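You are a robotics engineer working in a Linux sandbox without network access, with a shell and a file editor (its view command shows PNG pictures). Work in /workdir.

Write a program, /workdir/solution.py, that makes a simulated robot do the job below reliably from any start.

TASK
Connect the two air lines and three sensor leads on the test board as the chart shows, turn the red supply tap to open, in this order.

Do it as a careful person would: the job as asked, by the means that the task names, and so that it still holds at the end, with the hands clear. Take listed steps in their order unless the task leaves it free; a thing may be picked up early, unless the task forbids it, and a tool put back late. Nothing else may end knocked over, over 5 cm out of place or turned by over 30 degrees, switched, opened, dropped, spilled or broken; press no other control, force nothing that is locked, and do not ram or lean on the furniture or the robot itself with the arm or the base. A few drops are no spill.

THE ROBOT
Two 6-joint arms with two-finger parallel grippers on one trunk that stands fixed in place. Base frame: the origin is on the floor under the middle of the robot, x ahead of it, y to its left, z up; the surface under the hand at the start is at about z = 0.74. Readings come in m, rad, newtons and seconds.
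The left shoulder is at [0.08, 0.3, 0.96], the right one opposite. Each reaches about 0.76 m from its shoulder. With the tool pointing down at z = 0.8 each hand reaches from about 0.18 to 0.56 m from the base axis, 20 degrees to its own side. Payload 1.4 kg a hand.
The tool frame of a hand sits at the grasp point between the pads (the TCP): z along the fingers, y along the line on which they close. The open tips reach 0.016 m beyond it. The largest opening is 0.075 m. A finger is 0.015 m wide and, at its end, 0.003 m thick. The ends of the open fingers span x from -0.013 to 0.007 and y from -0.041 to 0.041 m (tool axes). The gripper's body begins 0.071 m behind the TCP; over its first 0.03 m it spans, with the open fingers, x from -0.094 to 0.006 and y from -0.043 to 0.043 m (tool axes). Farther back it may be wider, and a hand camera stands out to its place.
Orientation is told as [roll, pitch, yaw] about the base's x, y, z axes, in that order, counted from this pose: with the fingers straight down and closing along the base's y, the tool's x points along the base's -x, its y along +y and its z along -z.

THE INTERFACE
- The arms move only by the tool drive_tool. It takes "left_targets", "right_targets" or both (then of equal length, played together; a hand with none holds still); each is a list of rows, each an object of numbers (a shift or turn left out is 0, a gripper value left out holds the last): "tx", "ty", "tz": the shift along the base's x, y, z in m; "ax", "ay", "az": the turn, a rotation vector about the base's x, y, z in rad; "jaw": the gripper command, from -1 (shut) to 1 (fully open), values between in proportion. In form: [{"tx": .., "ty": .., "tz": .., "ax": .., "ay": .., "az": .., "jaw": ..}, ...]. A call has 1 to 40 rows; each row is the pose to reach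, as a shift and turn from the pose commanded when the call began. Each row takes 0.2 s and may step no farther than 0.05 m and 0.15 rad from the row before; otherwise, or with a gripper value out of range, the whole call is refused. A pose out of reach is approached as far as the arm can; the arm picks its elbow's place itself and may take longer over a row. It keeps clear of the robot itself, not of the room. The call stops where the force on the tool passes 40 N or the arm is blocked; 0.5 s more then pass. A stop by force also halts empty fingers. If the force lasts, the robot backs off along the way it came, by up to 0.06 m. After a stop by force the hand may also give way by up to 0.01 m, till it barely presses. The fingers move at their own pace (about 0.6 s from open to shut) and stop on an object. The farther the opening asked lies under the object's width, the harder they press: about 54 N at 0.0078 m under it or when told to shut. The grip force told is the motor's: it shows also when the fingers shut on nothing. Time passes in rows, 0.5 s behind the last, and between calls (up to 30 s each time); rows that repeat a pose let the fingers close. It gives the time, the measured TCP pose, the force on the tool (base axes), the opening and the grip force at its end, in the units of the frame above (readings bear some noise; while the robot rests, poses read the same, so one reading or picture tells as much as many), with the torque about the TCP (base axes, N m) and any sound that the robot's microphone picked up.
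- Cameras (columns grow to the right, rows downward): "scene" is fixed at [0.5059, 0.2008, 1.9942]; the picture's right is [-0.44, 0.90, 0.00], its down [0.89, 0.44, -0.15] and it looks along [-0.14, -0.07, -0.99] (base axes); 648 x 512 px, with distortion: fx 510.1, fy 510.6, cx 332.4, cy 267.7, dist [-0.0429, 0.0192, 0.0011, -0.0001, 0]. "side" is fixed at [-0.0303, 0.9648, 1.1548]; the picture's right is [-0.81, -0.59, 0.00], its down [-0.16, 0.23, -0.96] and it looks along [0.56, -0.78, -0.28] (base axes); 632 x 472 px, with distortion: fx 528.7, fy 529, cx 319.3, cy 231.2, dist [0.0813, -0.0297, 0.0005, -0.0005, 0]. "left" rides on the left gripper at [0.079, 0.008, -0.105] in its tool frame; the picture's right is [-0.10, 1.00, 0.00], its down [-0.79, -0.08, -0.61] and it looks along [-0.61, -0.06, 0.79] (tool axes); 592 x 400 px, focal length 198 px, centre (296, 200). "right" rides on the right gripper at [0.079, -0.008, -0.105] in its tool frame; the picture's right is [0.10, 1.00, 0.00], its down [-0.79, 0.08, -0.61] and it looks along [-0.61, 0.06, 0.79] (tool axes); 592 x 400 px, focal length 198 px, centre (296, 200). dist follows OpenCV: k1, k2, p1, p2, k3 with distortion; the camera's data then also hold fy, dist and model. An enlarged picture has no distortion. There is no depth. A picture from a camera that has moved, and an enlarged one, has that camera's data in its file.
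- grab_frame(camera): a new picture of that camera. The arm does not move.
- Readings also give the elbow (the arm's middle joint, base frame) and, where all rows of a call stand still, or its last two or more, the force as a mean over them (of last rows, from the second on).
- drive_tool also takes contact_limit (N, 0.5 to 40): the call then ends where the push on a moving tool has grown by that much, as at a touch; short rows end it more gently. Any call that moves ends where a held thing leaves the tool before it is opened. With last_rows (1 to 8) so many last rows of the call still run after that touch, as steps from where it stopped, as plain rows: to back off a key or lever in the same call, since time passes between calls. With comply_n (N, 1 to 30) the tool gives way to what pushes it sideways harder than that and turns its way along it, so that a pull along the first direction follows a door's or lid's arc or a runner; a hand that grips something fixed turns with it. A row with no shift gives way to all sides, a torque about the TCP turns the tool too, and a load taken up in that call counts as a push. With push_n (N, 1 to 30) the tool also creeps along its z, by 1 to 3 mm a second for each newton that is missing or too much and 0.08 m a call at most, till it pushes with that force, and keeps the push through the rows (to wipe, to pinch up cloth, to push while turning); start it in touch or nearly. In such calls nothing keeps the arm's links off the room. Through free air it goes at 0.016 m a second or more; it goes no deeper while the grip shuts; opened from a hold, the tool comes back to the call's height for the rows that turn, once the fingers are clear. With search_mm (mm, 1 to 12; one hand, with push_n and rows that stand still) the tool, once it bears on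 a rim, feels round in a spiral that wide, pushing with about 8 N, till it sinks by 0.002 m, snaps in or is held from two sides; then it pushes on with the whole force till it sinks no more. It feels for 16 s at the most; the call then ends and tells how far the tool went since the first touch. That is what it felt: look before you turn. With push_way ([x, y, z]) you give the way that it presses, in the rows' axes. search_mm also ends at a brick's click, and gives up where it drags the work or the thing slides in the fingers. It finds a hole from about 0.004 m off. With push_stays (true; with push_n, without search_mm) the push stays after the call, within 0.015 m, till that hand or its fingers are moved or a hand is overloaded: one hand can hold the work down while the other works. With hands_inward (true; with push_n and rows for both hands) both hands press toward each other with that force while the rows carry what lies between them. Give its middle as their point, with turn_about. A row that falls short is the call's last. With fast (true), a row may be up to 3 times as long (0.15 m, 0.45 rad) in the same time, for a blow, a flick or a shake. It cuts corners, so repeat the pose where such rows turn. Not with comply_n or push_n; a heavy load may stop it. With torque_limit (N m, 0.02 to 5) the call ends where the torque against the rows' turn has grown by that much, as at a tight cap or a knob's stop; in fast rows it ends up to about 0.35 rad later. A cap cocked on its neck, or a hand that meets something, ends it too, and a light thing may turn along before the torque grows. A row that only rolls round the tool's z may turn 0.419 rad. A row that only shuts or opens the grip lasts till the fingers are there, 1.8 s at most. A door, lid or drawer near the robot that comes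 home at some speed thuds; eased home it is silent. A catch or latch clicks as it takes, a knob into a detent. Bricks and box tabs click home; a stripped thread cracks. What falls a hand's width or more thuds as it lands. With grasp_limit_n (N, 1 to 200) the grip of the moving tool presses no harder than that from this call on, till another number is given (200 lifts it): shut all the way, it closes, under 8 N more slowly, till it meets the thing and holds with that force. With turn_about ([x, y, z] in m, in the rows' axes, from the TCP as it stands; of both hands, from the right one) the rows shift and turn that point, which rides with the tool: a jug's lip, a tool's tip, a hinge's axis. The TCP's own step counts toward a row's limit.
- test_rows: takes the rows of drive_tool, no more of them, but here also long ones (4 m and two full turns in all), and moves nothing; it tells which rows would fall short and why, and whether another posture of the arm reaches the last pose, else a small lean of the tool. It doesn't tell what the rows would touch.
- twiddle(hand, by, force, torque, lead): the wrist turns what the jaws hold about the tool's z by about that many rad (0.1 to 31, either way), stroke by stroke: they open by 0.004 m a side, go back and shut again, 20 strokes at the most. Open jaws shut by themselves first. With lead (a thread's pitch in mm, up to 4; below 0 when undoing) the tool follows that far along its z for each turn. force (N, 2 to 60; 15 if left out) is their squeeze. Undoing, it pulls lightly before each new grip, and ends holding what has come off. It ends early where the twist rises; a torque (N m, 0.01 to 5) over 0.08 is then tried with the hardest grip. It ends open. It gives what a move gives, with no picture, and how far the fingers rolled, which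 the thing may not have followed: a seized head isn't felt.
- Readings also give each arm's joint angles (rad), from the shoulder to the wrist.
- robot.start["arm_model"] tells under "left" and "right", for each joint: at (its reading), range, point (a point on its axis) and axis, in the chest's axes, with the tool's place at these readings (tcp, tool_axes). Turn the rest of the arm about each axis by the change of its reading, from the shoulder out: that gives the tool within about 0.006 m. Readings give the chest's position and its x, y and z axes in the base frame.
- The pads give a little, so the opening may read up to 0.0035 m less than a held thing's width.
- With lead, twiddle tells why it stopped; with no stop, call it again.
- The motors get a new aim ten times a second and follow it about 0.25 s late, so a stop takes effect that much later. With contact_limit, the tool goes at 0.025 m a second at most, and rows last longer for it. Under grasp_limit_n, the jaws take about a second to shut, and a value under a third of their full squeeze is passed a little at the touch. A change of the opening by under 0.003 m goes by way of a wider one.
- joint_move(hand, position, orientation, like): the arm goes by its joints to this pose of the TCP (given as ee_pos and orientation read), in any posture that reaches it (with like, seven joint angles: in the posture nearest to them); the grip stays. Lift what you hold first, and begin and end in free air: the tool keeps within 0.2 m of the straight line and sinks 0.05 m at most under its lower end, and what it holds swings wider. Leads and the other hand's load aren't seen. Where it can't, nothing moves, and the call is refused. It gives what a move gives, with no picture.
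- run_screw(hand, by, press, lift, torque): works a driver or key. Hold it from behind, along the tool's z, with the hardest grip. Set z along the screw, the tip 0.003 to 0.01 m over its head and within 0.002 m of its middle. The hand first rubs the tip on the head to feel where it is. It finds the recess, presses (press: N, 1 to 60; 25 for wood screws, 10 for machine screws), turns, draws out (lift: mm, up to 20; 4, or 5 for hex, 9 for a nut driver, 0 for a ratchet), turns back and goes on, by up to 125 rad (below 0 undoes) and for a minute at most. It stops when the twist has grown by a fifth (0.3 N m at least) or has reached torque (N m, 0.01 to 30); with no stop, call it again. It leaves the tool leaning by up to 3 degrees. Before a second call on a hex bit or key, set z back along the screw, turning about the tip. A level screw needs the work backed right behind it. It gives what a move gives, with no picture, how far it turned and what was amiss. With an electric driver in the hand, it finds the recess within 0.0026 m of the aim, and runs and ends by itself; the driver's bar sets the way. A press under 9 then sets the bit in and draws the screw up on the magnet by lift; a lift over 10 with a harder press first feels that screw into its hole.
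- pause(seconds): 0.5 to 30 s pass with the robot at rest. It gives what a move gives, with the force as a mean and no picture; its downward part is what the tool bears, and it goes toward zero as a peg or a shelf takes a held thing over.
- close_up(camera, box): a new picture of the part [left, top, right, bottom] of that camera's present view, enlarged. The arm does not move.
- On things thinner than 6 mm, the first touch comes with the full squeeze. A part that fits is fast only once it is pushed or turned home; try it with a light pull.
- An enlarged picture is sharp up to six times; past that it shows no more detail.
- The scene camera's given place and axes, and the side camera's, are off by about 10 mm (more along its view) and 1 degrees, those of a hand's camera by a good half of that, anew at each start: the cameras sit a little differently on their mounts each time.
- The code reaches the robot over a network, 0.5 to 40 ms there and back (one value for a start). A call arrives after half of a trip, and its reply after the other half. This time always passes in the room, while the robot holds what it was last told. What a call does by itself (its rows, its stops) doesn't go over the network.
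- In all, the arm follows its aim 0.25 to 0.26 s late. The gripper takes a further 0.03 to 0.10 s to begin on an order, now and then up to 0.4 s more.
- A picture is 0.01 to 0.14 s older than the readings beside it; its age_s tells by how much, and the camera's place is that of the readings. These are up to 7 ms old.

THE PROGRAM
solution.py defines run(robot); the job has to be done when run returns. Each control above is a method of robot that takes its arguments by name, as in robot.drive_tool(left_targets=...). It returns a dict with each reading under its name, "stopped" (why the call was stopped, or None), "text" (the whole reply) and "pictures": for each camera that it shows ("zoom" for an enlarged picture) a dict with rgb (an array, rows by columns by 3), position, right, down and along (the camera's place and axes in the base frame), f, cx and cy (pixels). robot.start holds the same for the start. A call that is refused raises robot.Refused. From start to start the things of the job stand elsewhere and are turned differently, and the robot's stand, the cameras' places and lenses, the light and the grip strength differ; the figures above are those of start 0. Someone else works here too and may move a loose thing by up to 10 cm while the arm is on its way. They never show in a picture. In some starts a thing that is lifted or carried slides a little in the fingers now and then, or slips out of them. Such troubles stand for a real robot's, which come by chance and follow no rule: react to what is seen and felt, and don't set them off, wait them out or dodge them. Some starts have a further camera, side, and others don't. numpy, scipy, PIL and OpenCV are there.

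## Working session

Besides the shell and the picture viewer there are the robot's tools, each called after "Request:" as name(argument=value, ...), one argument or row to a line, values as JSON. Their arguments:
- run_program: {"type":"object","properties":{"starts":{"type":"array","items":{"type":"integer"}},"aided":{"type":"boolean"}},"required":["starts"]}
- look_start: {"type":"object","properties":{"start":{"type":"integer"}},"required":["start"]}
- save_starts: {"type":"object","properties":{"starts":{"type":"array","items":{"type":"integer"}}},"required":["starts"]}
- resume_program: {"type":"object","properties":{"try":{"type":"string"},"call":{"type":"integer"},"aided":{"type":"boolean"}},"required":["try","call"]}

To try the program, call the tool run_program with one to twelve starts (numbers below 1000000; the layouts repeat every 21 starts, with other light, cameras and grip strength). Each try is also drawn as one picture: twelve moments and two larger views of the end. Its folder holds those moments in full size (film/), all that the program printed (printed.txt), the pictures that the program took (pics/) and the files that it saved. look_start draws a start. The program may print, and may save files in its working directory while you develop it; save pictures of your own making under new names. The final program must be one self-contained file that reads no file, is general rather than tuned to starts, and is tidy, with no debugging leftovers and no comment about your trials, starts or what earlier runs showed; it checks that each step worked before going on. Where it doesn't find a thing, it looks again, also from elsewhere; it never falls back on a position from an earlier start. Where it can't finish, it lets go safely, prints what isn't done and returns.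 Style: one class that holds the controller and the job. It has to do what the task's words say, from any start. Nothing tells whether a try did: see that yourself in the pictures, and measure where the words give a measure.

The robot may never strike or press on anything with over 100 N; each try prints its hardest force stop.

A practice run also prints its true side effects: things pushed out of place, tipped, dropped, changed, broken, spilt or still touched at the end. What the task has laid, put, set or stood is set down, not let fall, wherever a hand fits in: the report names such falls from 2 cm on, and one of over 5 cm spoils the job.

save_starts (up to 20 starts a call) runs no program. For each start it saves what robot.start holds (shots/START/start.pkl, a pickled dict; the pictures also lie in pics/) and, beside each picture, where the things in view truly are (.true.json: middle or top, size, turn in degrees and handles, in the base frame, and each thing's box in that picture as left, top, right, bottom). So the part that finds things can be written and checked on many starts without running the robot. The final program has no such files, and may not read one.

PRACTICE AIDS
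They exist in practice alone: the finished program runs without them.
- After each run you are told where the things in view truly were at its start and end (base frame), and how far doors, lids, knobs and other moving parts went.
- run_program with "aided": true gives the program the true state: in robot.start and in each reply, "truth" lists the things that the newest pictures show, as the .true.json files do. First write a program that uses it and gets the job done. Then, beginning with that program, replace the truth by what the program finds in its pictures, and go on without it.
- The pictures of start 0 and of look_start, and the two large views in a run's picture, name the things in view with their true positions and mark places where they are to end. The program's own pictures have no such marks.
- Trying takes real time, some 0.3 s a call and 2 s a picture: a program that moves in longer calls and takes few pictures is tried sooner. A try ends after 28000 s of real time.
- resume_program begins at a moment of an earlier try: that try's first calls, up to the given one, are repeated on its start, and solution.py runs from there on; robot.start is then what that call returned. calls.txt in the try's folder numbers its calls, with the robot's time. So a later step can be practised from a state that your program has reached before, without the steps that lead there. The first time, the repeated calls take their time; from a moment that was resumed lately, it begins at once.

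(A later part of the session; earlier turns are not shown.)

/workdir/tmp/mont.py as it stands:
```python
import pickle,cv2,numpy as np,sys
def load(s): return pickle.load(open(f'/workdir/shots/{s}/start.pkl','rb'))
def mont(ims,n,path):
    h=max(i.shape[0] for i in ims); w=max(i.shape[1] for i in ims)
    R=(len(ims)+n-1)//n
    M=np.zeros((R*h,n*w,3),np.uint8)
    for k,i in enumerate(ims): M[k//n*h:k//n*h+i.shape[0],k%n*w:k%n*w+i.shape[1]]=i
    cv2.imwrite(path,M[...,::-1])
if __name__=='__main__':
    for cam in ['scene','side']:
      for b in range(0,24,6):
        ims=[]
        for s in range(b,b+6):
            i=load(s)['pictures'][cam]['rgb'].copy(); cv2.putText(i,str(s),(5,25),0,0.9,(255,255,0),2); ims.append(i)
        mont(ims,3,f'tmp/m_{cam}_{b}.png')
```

```bash
cd /workdir; ls; ls src tmp runs; cat src/a_head.py
```

```text
pics
runs
shots
solution.py
src
start0
tmp
runs:
003_start0
004_start4
005_start0
005_start1
005_start10
005_start11
005_start12
005_start2
005_start3
005_start5
005_start6
005_start7
005_start8
005_start9
006_start4

src:
a_head.py
b_vis.py

tmp:
a.png
an1.py
an2.py
an3.py
an4.py
an5.py
b.png
ba.py
base.py
bf.pkl
kin.py
m_scene_0.png
m_scene_12.png
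m_scene_18.png
m_scene_6.png
m_side_0.png
m_side_12.png
m_side_18.png
m_side_6.png
mont.py
mp.py
t_board.py
t_dims.py
truth.py
v.py
"""Plugs the air lines and sensor leads into the test board, then opens the supply tap.

Everything is measured with the hand cameras. A model of the board and a model of a plug are
fitted to the edges in the pictures, so that each move is made relative to what the hand sees.
Lengths are in metres and angles in radians.
"""
from types import SimpleNamespace

import cv2
import numpy as np
from scipy import ndimage
from scipy.spatial.transform import Rotation

MM = 0.001
DEG = np.pi / 180
X, Y, Z = np.eye(3)
TOOL_DOWN = np.diag([-1.0, 1.0, -1.0])
JOINTS = [0, 1, 3, 4, 5, 6]
TABLE_Z = 0.74

# The chart: for each lead, the hand on its side and its two sockets, the outer one first.
CHART = {
    "blue": ("left", "OPEN", "A"),
    "red": ("left", "SHUT", "B"),
    "yellow": ("right", "JAW", "X1"),
    "green": ("right", "CAP", "X2"),
    "grey": ("right", "END", "X3"),
}

# The board's frame: origin on its front face, midway between the valve's sockets; x into the
# face, y to the left, z up. A block is (right side, left side, top, depth, colour, sockets).
BLOCKS = [
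    (58 * MM, 154 * MM, 35 * MM, 56 * MM, "steel", {"SHUT": 131 * MM, "OPEN": 81 * MM}),
    (-48 * MM, 48 * MM, 35 * MM, 56 * MM, "blue", {"A": 25 * MM, "B": -25 * MM}),
    (-208 * MM, -63 * MM, 35 * MM, 56 * MM, "black", {"X1": -86 * MM, "X2": -136 * MM, "X3": -186 * MM}),
    (-267 * MM, -227 * MM, 35 * MM, 50 * MM, "orange", {"CAP": -247 * MM}),
    (-320 * MM, -280 * MM, 35 * MM, 50 * MM, "orange", {"JAW": -300 * MM}),
    (-373 * MM, -333 * MM, 35 * MM, 50 * MM, "orange", {"END": -353 * MM}),
]
SOCKETS = {name: y for block in BLOCKS for name, y in block[5].items()}
SOCKET_HEIGHT = 36 * MM
PLATE_TOP = -28 * MM
RING_RADII = (9.4 * MM, 6.3 * MM)
HOLE_RADIUS = {"steel": 3.6 * MM, "blue": 3.6 * MM, "orange": 4.7 * MM}
FACE_RGB = {"steel": (140, 143, 150), "blue": (40, 75, 140), "black": (35, 35, 35), "orange": (200, 65, 20)}
RING_RGB, PLATE_RGB, HOLE_RGB = (175, 172, 160), (135, 135, 142), (45, 45, 45)

# A plug's frame: origin at the rear of its barrel, with distances counted toward the nose.
PLUG_RADIUS = 7.5 * MM
AIR_PLUG = SimpleNamespace(barrel=22 * MM, collar=34 * MM, tip=50 * MM, boot=(3.9 * MM, 5 * MM))
SENSOR_PLUG = SimpleNamespace(barrel=23 * MM, collar=35 * MM, tip=45 * MM, boot=(3.6 * MM, 4.8 * MM))
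BOOT_LENGTH = 10 * MM

# Colour as (log blue/red, log green/magenta), with the table as white: the centre of each class.
CHROMA = {"blue": (1.15, 0.0), "red": (-1.3, -0.68), "yellow": (-1.45, 0.6), "green": (0.2, 0.7),
          "grey": (0.17, 0.0), "brass": (-1.05, 0.33), "orange": (-1.8, -0.15)}
# The mix of red, green and blue in which each colour stands out from anything neutral.
OPPONENT = {"blue": (-1, 0, 1), "red": (1, -1, 0), "yellow": (0.3, 0.7, -1), "green": (-0.5, 1, -0.5),
            "grey": (-5, 0, 5), "brass": (0.3, 0.7, -1)}

# One finger in the tool frame: x, thickness and z at its corners, as a lower and an upper hull.
FINGER = (np.array([[7, 3, 16], [-6, 3, 16], [7, 7, -5], [-26, 7, -5], [7, 19, -26], [-45, 15, -26]]) * MM,
          np.array([[7, 19, -26], [-45, 15, -26], [7, 33, -50], [-94, 22, -52], [7, 33, -70], [-94, 25, -70]]) * MM)
FINGER_TIP = np.array([7, 0, 16]) * MM


def unit(v):
    return v / np.maximum(np.linalg.norm(v, axis=-1, keepdims=True), 1e-12)


def turn(vector):
    """Rotation matrix of a rotation vector."""
    return cv2.Rodrigues(np.asarray(vector, float))[0]


def turn_vector(matrix):
    return Rotation.from_matrix(matrix).as_rotvec()


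def attitude(pitch, yaw=0.0, roll=0.0):
    """Tool axes with the fingers pitched forward, rolled about the heading, and the heading yawed."""
    return turn(yaw * Z) @ turn(roll * X) @ turn(-pitch * Y) @ TOOL_DOWN


def heading(angle):
    return np.array([np.cos(angle), np.sin(angle), 0.0])


def wrap(angle):
    return (angle + np.pi) % (2 * np.pi) - np.pi


def plug_shape(colour):
    return AIR_PLUG if CHART[colour][0] == "left" else SENSOR_PLUG
```

```bash
cd /workdir; cat src/b_vis.py
```

```text
# ---------------------------------------------------------------------------------- pictures

def make_view(picture, shift=0.0, white=None):
    """A picture with its camera, balanced so that the table is neutral."""
    rgb = picture["rgb"].astype(np.float32)
    if white is None:
        pixels = rgb[::4, ::4].reshape(-1, 3)
        top, low = pixels.max(1), pixels.min(1)
        pale = pixels[(top > 90) & (top < 250) & (low > 0.72 * top)]
        white = np.median(pale / pale.mean(1, keepdims=True), 0) if len(pale) > 200 else np.ones(3)
    axes = Rotation.from_matrix(np.array([picture["right"], picture["down"], picture["along"]])).as_matrix()
    return SimpleNamespace(rgb=rgb / np.float32(white), white=white, axes=axes, eye=np.array(picture["position"]) + shift,
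                           f=picture["f"], centre=np.array([picture["cx"], picture["cy"]]) - 0.5,
                           hidden=np.zeros(rgb.shape[:2], np.uint8), masks={})


def project(view, points):
    local = (points - view.eye) @ view.axes.T
    return view.f * local[..., :2] / np.maximum(local[..., 2:], 5 * MM) + view.centre


def depth_of(view, points):
    return (points - view.eye) @ view.axes[2]


def ray(view, pixels):
    """Direction through a pixel, scaled to a depth of one."""
    flat = (np.asarray(pixels, float) - view.centre) / view.f
    return np.concatenate([flat, np.ones_like(flat[..., :1])], -1) @ view.axes


def on_level(view, pixels, z):
    rays = ray(view, pixels)
    return view.eye + rays * (z - view.eye[2]) / np.minimum(rays[..., 2:], -1e-3)


def sample(image, pixels):
    grid = pixels.reshape(len(pixels), -1, 2).astype(np.float32)
    values = cv2.remap(image, grid, None, cv2.INTER_LINEAR, borderMode=cv2.BORDER_REPLICATE)
    return values.reshape(pixels.shape[:-1] + image.shape[2:])


def in_sight(view, pixels, margin=3):
    height, width = view.hidden.shape
    inside = np.all((pixels > margin) & (pixels < np.array([width, height]) - 1 - margin), axis=-1)
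    return inside & (sample(view.hidden, pixels) == 0)


def fill_hull(view, mask, points):
    hull = cv2.convexHull(np.clip(project(view, points), -5000, 5000).astype(np.int32))
    cv2.fillConvexPoly(mask, hull, 255)


def finger_hulls(width):
    """Corner sets of both fingers in the tool frame at this opening."""
    return [(np.vstack([part, part * [1, 0, 1]]) + width / 2 * Y) * [1, side, 1] for side in (1, -1) for part in FINGER]


def hide_hand(view, position, axes, width):
    """Marks the pixels that the hand itself covers."""
    body = np.array([[x, y, z] for x in (-94, 10) for y in (-62, 62) for z in (-56, -110)]) * MM
    for hull in finger_hulls(width) + [body]:
        fill_hull(view, view.hidden, position + hull @ axes.T)
    size = 2 * int(view.f / 150) + 1
    view.hidden = cv2.dilate(view.hidden, np.ones((size, size), np.uint8))


def colour_mask(view, colour):
    """How surely each pixel has this colour, from 0 to 1."""
    if colour not in view.masks:
        smooth = cv2.GaussianBlur(view.rgb, (0, 0), 1.0 if colour == "grey" else 0.6)
        red, green, blue = np.moveaxis(np.log(smooth + 8), -1, 0)
        cool, leafy = blue - red, green - (red + blue) / 2
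        bright = smooth.max(-1)
        if colour == "grey":
            pale = ((np.abs(cool) < 0.1) & (np.abs(leafy) < 0.08) & (bright > 70)).astype(np.float32)
            size = (int(view.f / 3) | 1,) * 2
            cool = cool - cv2.blur(cool * pale, size) / (cv2.blur(pale, size) + 0.02)
            mask = np.clip((cool - 0.045) / 0.05, 0, 1) * (cool < 0.36) * (np.abs(leafy) < 0.09) * (bright > 50)
        else:
            centre = np.array(CHROMA[colour])
            along = (cool * centre[0] + leafy * centre[1]) / (centre @ centre)
            aside = np.abs(np.arctan2(leafy * centre[0] - cool * centre[1], along * (centre @ centre)))
            spread = 0.6 if colour in ("blue", "green") else 0.24
            mask = np.clip((along - 0.25) / 0.2, 0, 1) * np.clip((spread - aside) / 0.08, 0, 1) * (bright > 35)
        view.masks[colour] = mask.astype(np.float32) * (view.hidden == 0)
    return view.masks[colour]


def image_edges(view, edges):
    """Pixels of model edges (points, tangents, points on their strong side, colour mixes) and their normals."""
    points, tangents, inner, _ = edges
    pixels = project(view, points)
    along = unit(project(view, points + tangents * 0.1 * MM) - pixels)
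    normals = np.stack([-along[:, 1], along[:, 0]], 1)
    normals *= np.sign(np.sum(normals * (project(view, inner) - pixels), 1, keepdims=True) + 1e-9)
    return pixels, normals


def find_edges(view, pixels, normals, mixes, reach):
    """Distance along each normal to the steepest rise of that edge's colour mix, and how steep it is."""
    steps = np.arange(-reach - 3, reach + 3.01, 0.5)
    across = np.stack([-normals[:, 1], normals[:, 0]], 1)
    grid = (pixels[:, None, None] + normals[:, None, None] * steps[:, None, None]
            + across[:, None, None] * np.array([-1.2, 0, 1.2])[:, None])
    profile = np.einsum("nstc,nc->ns", sample(view.rgb, grid), mixes) / 3
    slope = ndimage.gaussian_filter1d(profile, 1.8, axis=1, order=1)[:, 5:-5] * 2
    steps = steps[5:-5]
    best = np.argmax((slope * np.exp(-0.5 * (steps / (1.2 * reach)) ** 2))[:, 1:-1], 1) + 1
    before, peak, after = (slope[np.arange(len(best)), best + k] for k in (-1, 0, 1))
    fine = np.clip(0.25 * (before - after) / np.minimum(before - 2 * peak + after, -1e-6), -0.5, 0.5)
    return steps[best] + fine, peak * (peak >= np.maximum(before, after))


def fit_edges(view, model, spread, reaches, start=None):
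    """Parameters, with a prior of zero and this spread, at which the model's edges lie on the picture's."""
    params = np.zeros(len(spread)) if start is None else np.array(start, float)
    for reach in reaches:
        edges = model(params)
        pixels, normals = image_edges(view, edges)
        seen = in_sight(view, pixels)
        offsets, steep = find_edges(view, pixels, normals, edges[3], reach)
        weights = seen * np.clip((steep - 1.5) / 6, 0, 1)
        slopes = np.stack([np.sum((project(view, model(params + 1e-5 * step)[0]) - pixels) * normals, 1) / 1e-5
                           for step in np.eye(len(spread))], 1)
        scale = max(0.25 * reach, 0.5)
        change = np.zeros(len(spread))
        for _ in range(6):
            robust = weights / (1 + ((offsets - slopes @ change) / scale) ** 2) ** 2 / (2 * scale) ** 2
            normal = slopes.T @ (slopes * robust[:, None]) + np.diag(spread ** -2.0)
            change = np.linalg.solve(normal, slopes.T @ (robust * offsets) - params / spread ** 2)
        params = params + change
    left = offsets - slopes @ change
    good = (weights > 0.25) & (np.abs(left) < 1.2)
    return SimpleNamespace(params=params, count=int(good.sum()), share=good.sum() / max(seen.sum(), 1),
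                           covariance=np.linalg.inv(normal), left=left, good=good)


# ------------------------------------------------------------------------------------- board

def board_edges():
    """Points on the rings, holes and block outlines of the board's face."""
    rows = []
    for right, left, top, _, colour, sockets in BLOCKS:
        face = np.array(FACE_RGB[colour], float)
        circles = [(RING_RADII[0], -1, unit(RING_RGB - face)), (RING_RADII[1], 1, unit(RING_RGB - face))]
        if colour in HOLE_RADIUS:
            circles.append((HOLE_RADIUS[colour], 1, unit(face - HOLE_RGB)))
        for y in sockets.values():
            for radius, outward, mix in circles:
                for angle in np.arange(0.1, 2 * np.pi, np.pi / 8):
                    spoke = np.array([0, np.cos(angle), np.sin(angle)])
                    rows.append((y * Y + radius * spoke, np.cross(X, spoke), outward * spoke, mix))
        for y in np.arange(right + 5 * MM, left - 4 * MM, 5 * MM):
            rows.append((y * Y + top * Z, Y, Z, unit(np.ones(3))))
            if colour != "steel":
                rows.append((y * Y + PLATE_TOP * Z, Y, Z, unit(face - PLATE_RGB)))
    points, tangents, rising, mixes = (np.array(column) for column in zip(*rows))
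    return points, tangents, points + rising * 0.5 * MM, mixes


def placed(edges, origin, axes):
    return origin + edges[0] @ axes.T, edges[1] @ axes.T, origin + edges[2] @ axes.T, edges[3]


def best_shift(view, edges, reach, step):
    """The shift in the picture, within reach pixels, that lays the most model edges on matching slopes."""
    pixels, normals = image_edges(view, edges)
    key = ("slopes", step)
    if key not in view.masks:
        small = cv2.GaussianBlur(view.rgb, (0, 0), 0.6 * step)[::step, ::step]
        slopes = np.dstack([np.gradient(small, axis=1), np.gradient(small, axis=0)])
        view.masks[key] = slopes * (view.hidden[::step, ::step, None] == 0)
    size = int(reach / step) + 1
    padded = np.pad(view.masks[key], ((size, size), (size, size), (0, 0)))
    height, width = view.masks[key].shape[:2]
    votes = np.zeros((2 * size + 1,) * 2, np.float32)
    for (column, row), normal, mix in zip(np.round(pixels / step).astype(int), normals, edges[3]):
        if 0 <= column < width and 0 <= row < height:
            patch = padded[row:row + 2 * size + 1, column:column + 2 * size + 1]
            votes += np.tanh(patch @ np.outer(normal, mix).ravel().astype(np.float32) / 12)
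    row, column = np.unravel_index(np.argmax(votes), votes.shape)
    return votes[row, column], (np.array([column, row]) - size) * step


def fit_board(view, origin, axes, near, doubt):
    """Pose of the board, from a guess that is good to about doubt at the board's point near."""
    edges = board_edges()
    pivot = origin + axes @ near
    depth = depth_of(view, pivot)
    per_mm = view.f / depth * MM

    def pose(params):
        turned = turn(params[3:]) @ axes
        return pivot + params[:3] - turned @ near, turned

    def model(params):
        return placed(edges, *pose(params))

    start = np.zeros(6)
    if doubt > 2 * MM:
        trials = [np.r_[(pivot - view.eye) * farther, 0, 0, 0] for farther in (-doubt / depth / 2, 0, doubt / depth / 2)]
        if doubt > 8 * MM:
            trials = [np.r_[t[:3], roll * view.axes[2] + yaw * view.axes[1]] for t in trials
                      for roll in (-3 * DEG, 0, 3 * DEG) for yaw in (-3 * DEG, 0, 3 * DEG)]
        found = [best_shift(view, model(t), doubt / MM * per_mm, max(1, round(per_mm))) for t in trials]
        best = int(np.argmax([votes for votes, _ in found]))
        start = trials[best]
        start[:3] += found[best][1] * depth_of(view, pivot + start[:3]) / view.f @ view.axes[:2]
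    spread = np.array([20 * MM] * 3 + [4 * DEG] * 3)
    reaches = [max(2.0, mm * per_mm) for mm in (3, 2.5, 2, 1.5, 1, 0.7, 0.7)]
    fit = fit_edges(view, model, spread, reaches, start)
    fit.origin, fit.axes = pose(fit.params)
    return fit


# ------------------------------------------------------------------------------------- plugs

def plug_edges(view, colour, rear, axis, behind):
    """Outline of a plug's coloured boot and barrel; behind tells from which end it is seen."""
    shape = plug_shape(colour)
    offset = view.eye - rear
    up = unit(offset - axis * (offset @ axis))
    side = np.cross(axis, up)
    rows = []
    for sign in (1, -1):
        flanks = [(s, PLUG_RADIUS) for s in np.linspace(2 * MM, shape.barrel - 2 * MM, 9)]
        flanks += [(-BOOT_LENGTH * (1 - k), np.interp(k, (0, 1), shape.boot)) for k in (0.1, 0.25, 0.4)]
        for s, radius in flanks:
            graze = sign * np.arccos(min(radius / (offset @ up), 1))
            rows.append((s, radius, graze, 0, 0, -1))
        rows += [(shape.barrel - 0.3 * MM, PLUG_RADIUS - 0.2 * MM, sign * a * DEG, 1, -1, 0) for a in (6, 18, 30, 42, 54, 66)]
        corners = (103, 112, 121, 130) if behind else (77, 68, 59, 50)
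        rows += [(0.3 * MM, PLUG_RADIUS - 0.25 * MM, sign * a * DEG, 1, 1, -1) for a in corners]
    s, radius, angle, rim, forward, outward = (np.array(column)[:, None] for column in zip(*rows))
    spokes = np.cos(angle) * up + np.sin(angle) * side
    points = rear + s * axis + radius * spokes
    tangents = np.where(rim > 0, np.cross(axis, spokes), axis)
    inner = points + (forward * axis + outward * spokes) * 0.5 * MM
    mix = unit(np.array(OPPONENT[colour], float)) * (5 if colour == "grey" else 1)
    return points, tangents, inner, np.tile(mix, (len(rows), 1))


def seen_from_behind(view, rear, axis):
    return (rear - view.eye) @ axis > 0


def plug_score(view, colour, rear, axis):
    """How well the picture bears out a plug here, from 0 to 1."""
    shape = plug_shape(colour)
    edges = plug_edges(view, colour, rear, axis, seen_from_behind(view, rear, axis))
    pixels, normals = image_edges(view, edges)
    step = normals * max(1.3, 1.4 * MM * view.f / depth_of(view, rear))
    seen = in_sight(view, pixels - step, 1)
    mask = colour_mask(view, colour)
    agree = sample(mask, pixels + step) * (1 - sample(mask, pixels - step))
    up = unit(np.cross(np.cross(axis, view.eye - rear), axis))
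    spine = np.array([rear + s * axis + r * up for s, r in
                      ((-8 * MM, 0), (-16 * MM, 0), (shape.barrel + 5 * MM, PLUG_RADIUS), (shape.barrel + 9 * MM, PLUG_RADIUS))])
    tail, collar = sample(mask, project(view, spine)).reshape(2, 2).mean(1)
    if shape is AIR_PLUG:
        collar = 1 - sample(colour_mask(view, "brass"), project(view, spine[2:])).mean()
    return agree[seen].sum() / max(seen.sum(), 0.6 * len(seen)) * (0.6 + 0.2 * tail + 0.2 * (1 - collar))


def fit_plug(view, colour, rear, axis, spread, reach):
    """Refines a plug's pose; spread is along its axis, sideways and upward, then of its yaw and pitch."""
    side = unit(np.cross(Z, axis))
    frame = np.array([axis, side, np.cross(axis, side)])
    behind = seen_from_behind(view, rear, axis)

    def pose(params):
        turned = unit(axis + params[3:] @ frame[1:])
        return rear + 11 * MM * (axis - turned) + params[:3] @ frame, turned

    per_mm = view.f / depth_of(view, rear) * MM
    reaches = [max(2.0, mm * per_mm) for mm in np.geomspace(reach / MM, 0.6, 7)]
    fit = fit_edges(view, lambda params: plug_edges(view, colour, *pose(params), behind), np.array(spread), reaches)
    fit.rear, fit.axis = pose(fit.params)
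    fit.score = plug_score(view, colour, fit.rear, fit.axis)
    fit.colour = colour
    return fit


def find_plugs(view, colour, level=TABLE_Z + PLUG_RADIUS):
    """All plugs of this colour that lie at about this height, the clearest first."""
    solid = (colour_mask(view, colour) > 0.5).astype(np.uint8)
    solid = cv2.morphologyEx(solid, cv2.MORPH_CLOSE, np.ones((3, 3), np.uint8))
    thickness = cv2.GaussianBlur(cv2.distanceTransform(solid, cv2.DIST_L2, 5), (0, 0), 1.0)
    rows, columns = np.nonzero((thickness > 2) & (thickness >= cv2.dilate(thickness, np.ones((7, 7), np.uint8))))
    middles = on_level(view, np.stack([columns, rows], 1), level)
    radii = thickness[rows, columns] * depth_of(view, middles) / view.f
    tried, plugs = [], []
    for k in np.argsort(np.abs(radii - PLUG_RADIUS)):
        middle = middles[k]
        if (not 4.2 * MM < radii[k] < 13 * MM or np.linalg.norm(middle - view.eye) > 0.6 or len(tried) > 14
                or any(np.linalg.norm(middle - other) < 6 * MM for other in tried)):
            continue
        tried.append(middle)
        guesses = [(middle - back * heading(a), heading(a)) for a in np.arange(24) * 15 * DEG for back in (7 * MM, 11 * MM, 15 * MM)]
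        scores = [plug_score(view, colour, *guess) for guess in guesses]
        if max(scores) > 0.25:
            plugs.append(fit_plug(view, colour, *guesses[np.argmax(scores)], (15 * MM, 15 * MM, 10 * MM, 15 * DEG, 3 * DEG), 3 * MM))
    kept = []
    for plug in sorted(plugs, key=lambda p: -p.score):
        middle = project(view, plug.rear + 11 * MM * plug.axis)
        apart = 11 * MM * view.f / depth_of(view, plug.rear)
        if plug.score > 0.5 and all(np.linalg.norm(middle - project(view, p.rear + 11 * MM * p.axis)) > apart for p in kept):
            kept.append(plug)
    return kept


def find_fingertips(view, expected):
    """Pixels of the dark fingertips, each the highest point of its finger near where it is expected."""
    per_mm = view.f / 135
    bright = cv2.GaussianBlur(view.rgb, (0, 0), 0.7).max(-1)
    tips = []
    for column, row in np.round(expected).astype(int):
        wide, high = int(18 * per_mm), int(16 * per_mm)
        left, top = max(column - wide, 0), max(row - high, 0)
        window = bright[top:row + high + int(8 * per_mm), left:column + wide]
        dark, pale = np.percentile(window, 3), np.median(window[:high])
        if pale < 1.6 * dark + 10:
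            return None
        labels, _ = ndimage.label(window < dark + 0.45 * (pale - dark))
        finger = labels == np.argmax(np.bincount(labels[-1], minlength=2)[1:]) + 1
        rows, columns = np.nonzero(finger)
        if len(rows) == 0:
            return None
        end = rows <= rows.min() + 1.2 * per_mm
        if rows.min() == 0 or np.ptp(columns[end]) > 5 * per_mm:
            return None
        tips.append([left + columns[end].mean(), top + rows.min() - 0.5])
    return np.array(tips)
```

```bash
cd /workdir; cat tmp/v.py tmp/kin.py tmp/base.py tmp/t_dims.py; cat solution.py | head -80
```

```text
import pickle,sys,glob
for f in ['a_head','b_vis']: exec(compile(open(f'/workdir/src/{f}.py').read(),f,'exec'))
sys.path.insert(0,'/workdir/tmp')
from mont import mont
np.set_printoptions(precision=2,suppress=True,linewidth=200)
def rpose(r,h): return np.array(r[h+'_ee_pos']), Rotation.from_euler('xyz',r[h+'_orientation']).as_matrix()@TOOL_DOWN
def eview(e):
    h=e['k']['camera']; v=make_view(list(e['r']['pictures'].values())[0]); hide_hand(v,*rpose(e['last'],h),e['last'][h+'_width']); return v
def draw(v,edges,good=None,im=None,sc=1):
    if im is None:
        im=np.clip(v.rgb,0,255).astype('u1'); im[(v.hidden>0)&(cv2.erode(v.hidden,np.ones((3,3),'u1'))==0)]=(255,0,255); im=cv2.resize(im,None,fx=sc,fy=sc,interpolation=cv2.INTER_CUBIC)
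    if edges is not None:
      for k,p in enumerate(project(v,edges[0])):
        if np.abs(p).max()<3000: cv2.circle(im,tuple(np.round(((p+.5)*sc-.5)*8).astype(int)),7,(0,255,0) if good is None or good[k] else (255,0,0),-1,cv2.LINE_AA,3)
    return im
import numpy as np
from scipy.spatial.transform import Rotation as Rot
R0=np.diag([-1.,1,-1])
def rotm(v):
    a=np.linalg.norm(v)
    if a<1e-12: return np.eye(3)
    x,y,z=v/a; K=np.array([[0,-z,y],[z,0,-x],[-y,x,0]])
    return np.eye(3)+np.sin(a)*K+(1-np.cos(a))*K@K
def rotv(R): return Rot.from_matrix(R).as_rotvec()
IDX=[0,1,3,4,5,6]
class Kin:
    def __init__(s,start,h):
        m=start['arm_model'][h]; c=np.array(start['chest position'])
        s.at=np.array(m['at'])[IDX]; s.ax=np.array(m['axis'])[IDX]; s.ax/=np.linalg.norm(s.ax,axis=1)[:,None]
        s.pt=np.array(m['point'])[IDX]+c; s.rng=np.array(m['range'])[IDX]
        s.p=np.array(m['tcp'])+c; s.R=Rot.from_matrix(np.array(m['tool_axes']).T).as_matrix()
    def fk(s,q):
        R=np.eye(3); t=np.zeros(3); A=[];P=[]
        for i in range(6):
            A.append(R@s.ax[i]); P.append(R@s.pt[i]+t)
            Ri=rotm(s.ax[i]*(q[i]-s.at[i])); t=t+R@(s.pt[i]-Ri@s.pt[i]); R=R@Ri
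        p=R@s.p+t; A=np.array(A);P=np.array(P)
        return p,R@s.R,np.vstack([np.cross(A,p-P).T,A.T])
    def ik(s,p,R,q=None,n=40):
        q=s.at.copy() if q is None else np.array(q,float)
        for _ in range(n):
            pp,RR,J=s.fk(q); e=np.r_[p-pp,rotv(R@RR.T)]
            if np.abs(e).max()<1e-6: break
            d=np.linalg.solve(J.T@J+1e-5*np.eye(6),J.T@e); q=np.clip(q+d*min(1,0.4/np.abs(d).max()),*s.rng.T)
        return q,np.linalg.norm(e[:3])+0.2*np.linalg.norm(e[3:])
def pose(r,h): return np.array(r[h+'_ee_pos']), Rot.from_euler('xyz',r[h+'_orientation']).as_matrix()@R0
def ori(pitch,yaw=0,roll=0): return Rot.from_euler('z',yaw,degrees=True).as_matrix()@Rot.from_euler('x',roll,degrees=True).as_matrix()@Rot.from_euler('y',-pitch,degrees=True).as_matrix()@R0
import pickle,time,cv2
np.set_printoptions(precision=4,suppress=True,linewidth=200)
class C:
    def __init__(s,robot):
        s.r=robot; s.last=robot.start; s.log=[]
        s.K={h:Kin(robot.start,h) for h in ['left','right']}
        s.cmd={h:pose(robot.start,h) for h in s.K}
    def call(s,name,tag='',**k):
        r=getattr(s.r,name)(**k)
        if 'left_ee_pos' in r: s.last=r
        s.log.append(dict(name=name,tag=tag,k=k,r=r,last={a:b for a,b in s.last.items() if a!='pictures'},cmd=dict(s.cmd))); return r
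    def q(s,h):
        q=np.array(s.last[h+'_joint angles'])[IDX]
        return s.K[h].ik(*pose(s.last,h),q)[0]
    def go(s,h,p,R,jaw=None,hold=1,tag='',step=0.03,**k):
        p0,Rc=s.cmd[h]; d=np.array(p)-p0; w=rotv(R@Rc.T)
        n=int(max(np.linalg.norm(d)/step,np.linalg.norm(w)/0.1))+1
        rows=[dict(zip(['tx','ty','tz','ax','ay','az'],map(float,np.r_[d,w]*(i+1)/n))) for i in range(n)]
        if jaw is not None:
            for r in rows: r['jaw']=jaw
        rows+=[rows[-1]]*hold
        s.cmd[h]=(np.array(p,float),R)
        r=s.call('drive_tool',tag,**{h+'_targets':rows},**k)
        if r['stopped']: print('STOP',tag,r['stopped'])
        return r
    def zoom(s,h,z,c=(296,200),tag=''):
        w,hh=296/z,200/z
        return s.call('close_up',tag,camera=h,box=[int(round(v)) for v in (c[0]-w,c[1]-hh,c[0]+w,c[1]+hh)])['pictures']['zoom']
    def save(s): pickle.dump(s.log,open('log.pkl','wb'))
    def settle(s,h,p,R,n=4,tol=0.0008,jaw=None,tag='',**k):
        K=s.K[h]; D=np.array([0.008,0.019,0.013,0.020,0.014,0.015]); B=np.array([0.001,-0.001,-0.006,0.001,0.001,0.001])
        for i in range(n):
            q=s.q(h); qt,_=K.ik(p,R,q); qc,_=K.ik(*s.cmd[h],q); e=qt-q
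            pm,Rm=pose(s.last,h)
            if np.linalg.norm(pm-p)<tol and np.linalg.norm(rotv(R@Rm.T))<0.015: break
            new=np.where(np.abs(e)>0.0015,qt+B+np.sign(e)*D,qc)
            new=np.where((np.abs(e)>0.0015)&((new-qc)*np.sign(e)<0.5*np.abs(e)),qc+0.7*e,new)
            pp,RR,_=K.fk(new); r=s.go(h,pp,RR,jaw=jaw,tag=tag,**k)
            pm,Rm=pose(s.last,h); print('settle',tag,i,(pm-p)*1000,np.degrees(rotv(Rm@R.T)))
            if r['stopped']: break
exec(open('/workdir/tmp/v.py').read())
from scipy.optimize import least_squares
out=pickle.load(open('tmp/bf.pkl','rb'))
D=dict({n:y/MM for n,y in SOCKETS.items()},ro=9.4,ri=6.3,ros=9.4,ris=6.3,ha=3.6,hs=4.7,hx=0,rx=0,tsteel=35,tblue=35,tblack=35,torange=35,bot=-28,ex=0)
names=list(D)
def edges(d):
    rows=[]
    for right,left,top,_,colour,sockets in BLOCKS:
        face=np.array(FACE_RGB[colour],float); s='s' if colour in('black','orange') else ''
        circles=[(d['ro'+s],-1,unit(RING_RGB-face),d['rx']),(d['ri'+s],1,unit(RING_RGB-face),d['rx'])]
        if colour in HOLE_RADIUS: circles.append((d['hs' if s else 'ha'],1,unit(face-HOLE_RGB),d['hx']))
        for n in sockets:
            for radius,outward,mix,x in circles:
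                for angle in np.arange(0.1,2*np.pi,np.pi/8):
                    spoke=np.array([0,np.cos(angle),np.sin(angle)])
                    rows.append(((d[n]*Y+radius*spoke+x*X)*MM,np.array([0,-spoke[2],spoke[1]]),outward*spoke,mix))
        for y in np.arange(right+5*MM,left-4*MM,5*MM):
            rows.append((y*Y+d['t'+colour]*MM*Z+d['ex']*MM*X,Y,Z,unit(np.ones(3))))
            if colour!='steel': rows.append((y*Y+d['bot']*MM*Z,Y,Z,unit(face-PLATE_RGB)))
    p,t,r,m=(np.array(c) for c in zip(*rows)); return p,t,p+r*0.5*MM,m
poses=[(f.origin,f.axes) for v,f in out]
for it,reach in enumerate([4,3,2.5,2,2]):
    E=edges(D); A=[];b=[];W=[]
    dE=[(edges(dict(D,**{n:D[n]+0.01}))[0]-E[0])/0.01 for n in names]
    for i,((v,f),(o,R)) in enumerate(zip(out,poses)):
        e=placed(E,o,R); px,nr=image_edges(v,e); off,st=find_edges(v,px,nr,e[3],reach); w=in_sight(v,px,8)*np.clip((st-1.5)/6,0,1)
        J=np.zeros((len(px),len(names)+6*len(out))); g=lambda dP:np.sum((project(v,e[0]+dP*1e-3)-px)*nr,1)/1e-3
        for k in range(len(names)): J[:,k]=g(dE[k]@R.T)
        for k in range(3): J[:,len(names)+6*i+k]=g(np.eye(3)[k]*MM); J[:,len(names)+6*i+3+k]=g(np.cross(np.eye(3)[k]*0.01,e[0]-o))
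        A.append(J);b.append(off);W.append(w)
    A=np.vstack(A);b=np.concatenate(b);W=np.concatenate(W); x=np.zeros(A.shape[1])
    C=np.zeros((3,A.shape[1])); ix=names.index
    C[0,ix('A')]=C[0,ix('B')]=1; C[1,ix('X1')]=1;C[1,ix('X3')]=-1; C[2,ix('rx')]=1
    cb=np.array([-D['A']-D['B'],100-D['X1']+D['X3'],-D['rx']])
    for _ in range(8):
        w=W/(1+((b-A@x)/0.7)**2)**2
        x=np.linalg.solve(A.T@(A*w[:,None])+1e4*C.T@C+1e-3*np.eye(len(x)),A.T@(w*b)+1e4*C.T@cb)
    for k,n in enumerate(names): D[n]+=x[k]
    poses=[(o+x[len(names)+6*i:][:3]*MM,turn(x[len(names)+6*i+3:][:3]*0.01)@R) for i,(o,R) in enumerate(poses)]
    r=(b-A@x)[W>0.5]; print(np.median(np.abs(r)),np.mean(np.abs(r)<1))
print({n:round(float(a),2) for n,a in D.items()})
import numpy as np
from scipy.spatial.transform import Rotation as Rot
R0=np.diag([-1.,1,-1])
def rotm(v):
    a=np.linalg.norm(v)
    if a<1e-12: return np.eye(3)
    x,y,z=v/a; K=np.array([[0,-z,y],[z,0,-x],[-y,x,0]])
    return np.eye(3)+np.sin(a)*K+(1-np.cos(a))*K@K
def rotv(R): return Rot.from_matrix(R).as_rotvec()
IDX=[0,1,3,4,5,6]
class Kin:
    def __init__(s,start,h):
        m=start['arm_model'][h]; c=np.array(start['chest position'])
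        s.at=np.array(m['at'])[IDX]; s.ax=np.array(m['axis'])[IDX]; s.ax/=np.linalg.norm(s.ax,axis=1)[:,None]
        s.pt=np.array(m['point'])[IDX]+c; s.rng=np.array(m['range'])[IDX]
        s.p=np.array(m['tcp'])+c; s.R=Rot.from_matrix(np.array(m['tool_axes']).T).as_matrix()
    def fk(s,q):
        R=np.eye(3); t=np.zeros(3); A=[];P=[]
        for i in range(6):
            A.append(R@s.ax[i]); P.append(R@s.pt[i]+t)
            Ri=rotm(s.ax[i]*(q[i]-s.at[i])); t=t+R@(s.pt[i]-Ri@s.pt[i]); R=R@Ri
        p=R@s.p+t; A=np.array(A);P=np.array(P)
        return p,R@s.R,np.vstack([np.cross(A,p-P).T,A.T])
    def ik(s,p,R,q=None,n=40):
        q=s.at.copy() if q is None else np.array(q,float)
        for _ in range(n):
            pp,RR,J=s.fk(q); e=np.r_[p-pp,rotv(R@RR.T)]
            if np.abs(e).max()<1e-6: break
            d=np.linalg.solve(J.T@J+1e-5*np.eye(6),J.T@e); q=np.clip(q+d*min(1,0.4/np.abs(d).max()),*s.rng.T)
        return q,np.linalg.norm(e[:3])+0.2*np.linalg.norm(e[3:])
def pose(r,h): return np.array(r[h+'_ee_pos']), Rot.from_euler('xyz',r[h+'_orientation']).as_matrix()@R0
def ori(pitch,yaw=0,roll=0): return Rot.from_euler('z',yaw,degrees=True).as_matrix()@Rot.from_euler('x',roll,degrees=True).as_matrix()@Rot.from_euler('y',-pitch,degrees=True).as_matrix()@R0
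import pickle,time,cv2
np.set_printoptions(precision=4,suppress=True,linewidth=200)
class C:
    def __init__(s,robot):
        s.r=robot; s.last=robot.start; s.log=[]
        s.K={h:Kin(robot.start,h) for h in ['left','right']}
        s.cmd={h:pose(robot.start,h) for h in s.K}
    def call(s,name,tag='',**k):
        r=getattr(s.r,name)(**k)
        if 'left_ee_pos' in r: s.last=r
        s.log.append(dict(name=name,tag=tag,k=k,r=r,last={a:b for a,b in s.last.items() if a!='pictures'},cmd=dict(s.cmd))); return r
    def q(s,h):
        q=np.array(s.last[h+'_joint angles'])[IDX]
        return s.K[h].ik(*pose(s.last,h),q)[0]
    def go(s,h,p,R,jaw=None,hold=1,tag='',step=0.03,**k):
        p0,Rc=s.cmd[h]; d=np.array(p)-p0; w=rotv(R@Rc.T)
        n=int(max(np.linalg.norm(d)/step,np.linalg.norm(w)/0.1))+1
        rows=[dict(zip(['tx','ty','tz','ax','ay','az'],map(float,np.r_[d,w]*(i+1)/n))) for i in range(n)]
        if jaw is not None:
            for r in rows: r['jaw']=jaw
        rows+=[rows[-1]]*hold
        s.cmd[h]=(np.array(p,float),R)
        r=s.call('drive_tool',tag,**{h+'_targets':rows},**k)
        if r['stopped']: print('STOP',tag,r['stopped'])
        return r
    def zoom(s,h,z,c=(296,200),tag=''):
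        w,hh=296/z,200/z
        return s.call('close_up',tag,camera=h,box=[int(round(v)) for v in (c[0]-w,c[1]-hh,c[0]+w,c[1]+hh)])['pictures']['zoom']
    def save(s): pickle.dump(s.log,open('log.pkl','wb'))
    def settle(s,h,p,R,n=4,tol=0.0008,jaw=None,tag='',**k):
        K=s.K[h]; D=np.array([0.008,0.019,0.013,0.020,0.014,0.015]); B=np.array([0.001,-0.001,-0.006,0.001,0.001,0.001])
        for i in range(n):
            q=s.q(h); qt,_=K.ik(p,R,q); qc,_=K.ik(*s.cmd[h],q); e=qt-q
            pm,Rm=pose(s.last,h)
            if np.linalg.norm(pm-p)<tol and np.linalg.norm(rotv(R@Rm.T))<0.015: break
            new=np.where(np.abs(e)>0.0015,qt+B+np.sign(e)*D,qc)
            new=np.where((np.abs(e)>0.0015)&((new-qc)*np.sign(e)<0.5*np.abs(e)),qc+0.7*e,new)
            pp,RR,_=K.fk(new); r=s.go(h,pp,RR,jaw=jaw,tag=tag,**k)
            pm,Rm=pose(s.last,h); print('settle',tag,i,(pm-p)*1000,np.degrees(rotv(Rm@R.T)))
            if r['stopped']: break
def run(robot):
    c=C(robot); T=robot.start['truth']
    def plug(col): return [t for t in T if t['name'].startswith(col) and 'plug' in t['name']][0]
    def look(h,P,z=6,tag=''):
        v=c.call('grab_frame',camera=h)['pictures'][h]; X=np.array([v['right'],v['down'],v['along']])@(P-v['position'])
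        u=np.clip([296+198*X[0]/X[2],200+198*X[1]/X[2]],[296/z,200/z],[592-296/z,400-200/z]); c.zoom(h,z,u,tag)
    # finger from the side
    c.go('left',[0.42,0.16,0.93],ori(0),jaw=-1); c.go('right',[0.36,-0.06,0.93],ori(0,0),jaw=1); c.go('right',[0.45,0.02,0.93],ori(45,80),hold=3)
```

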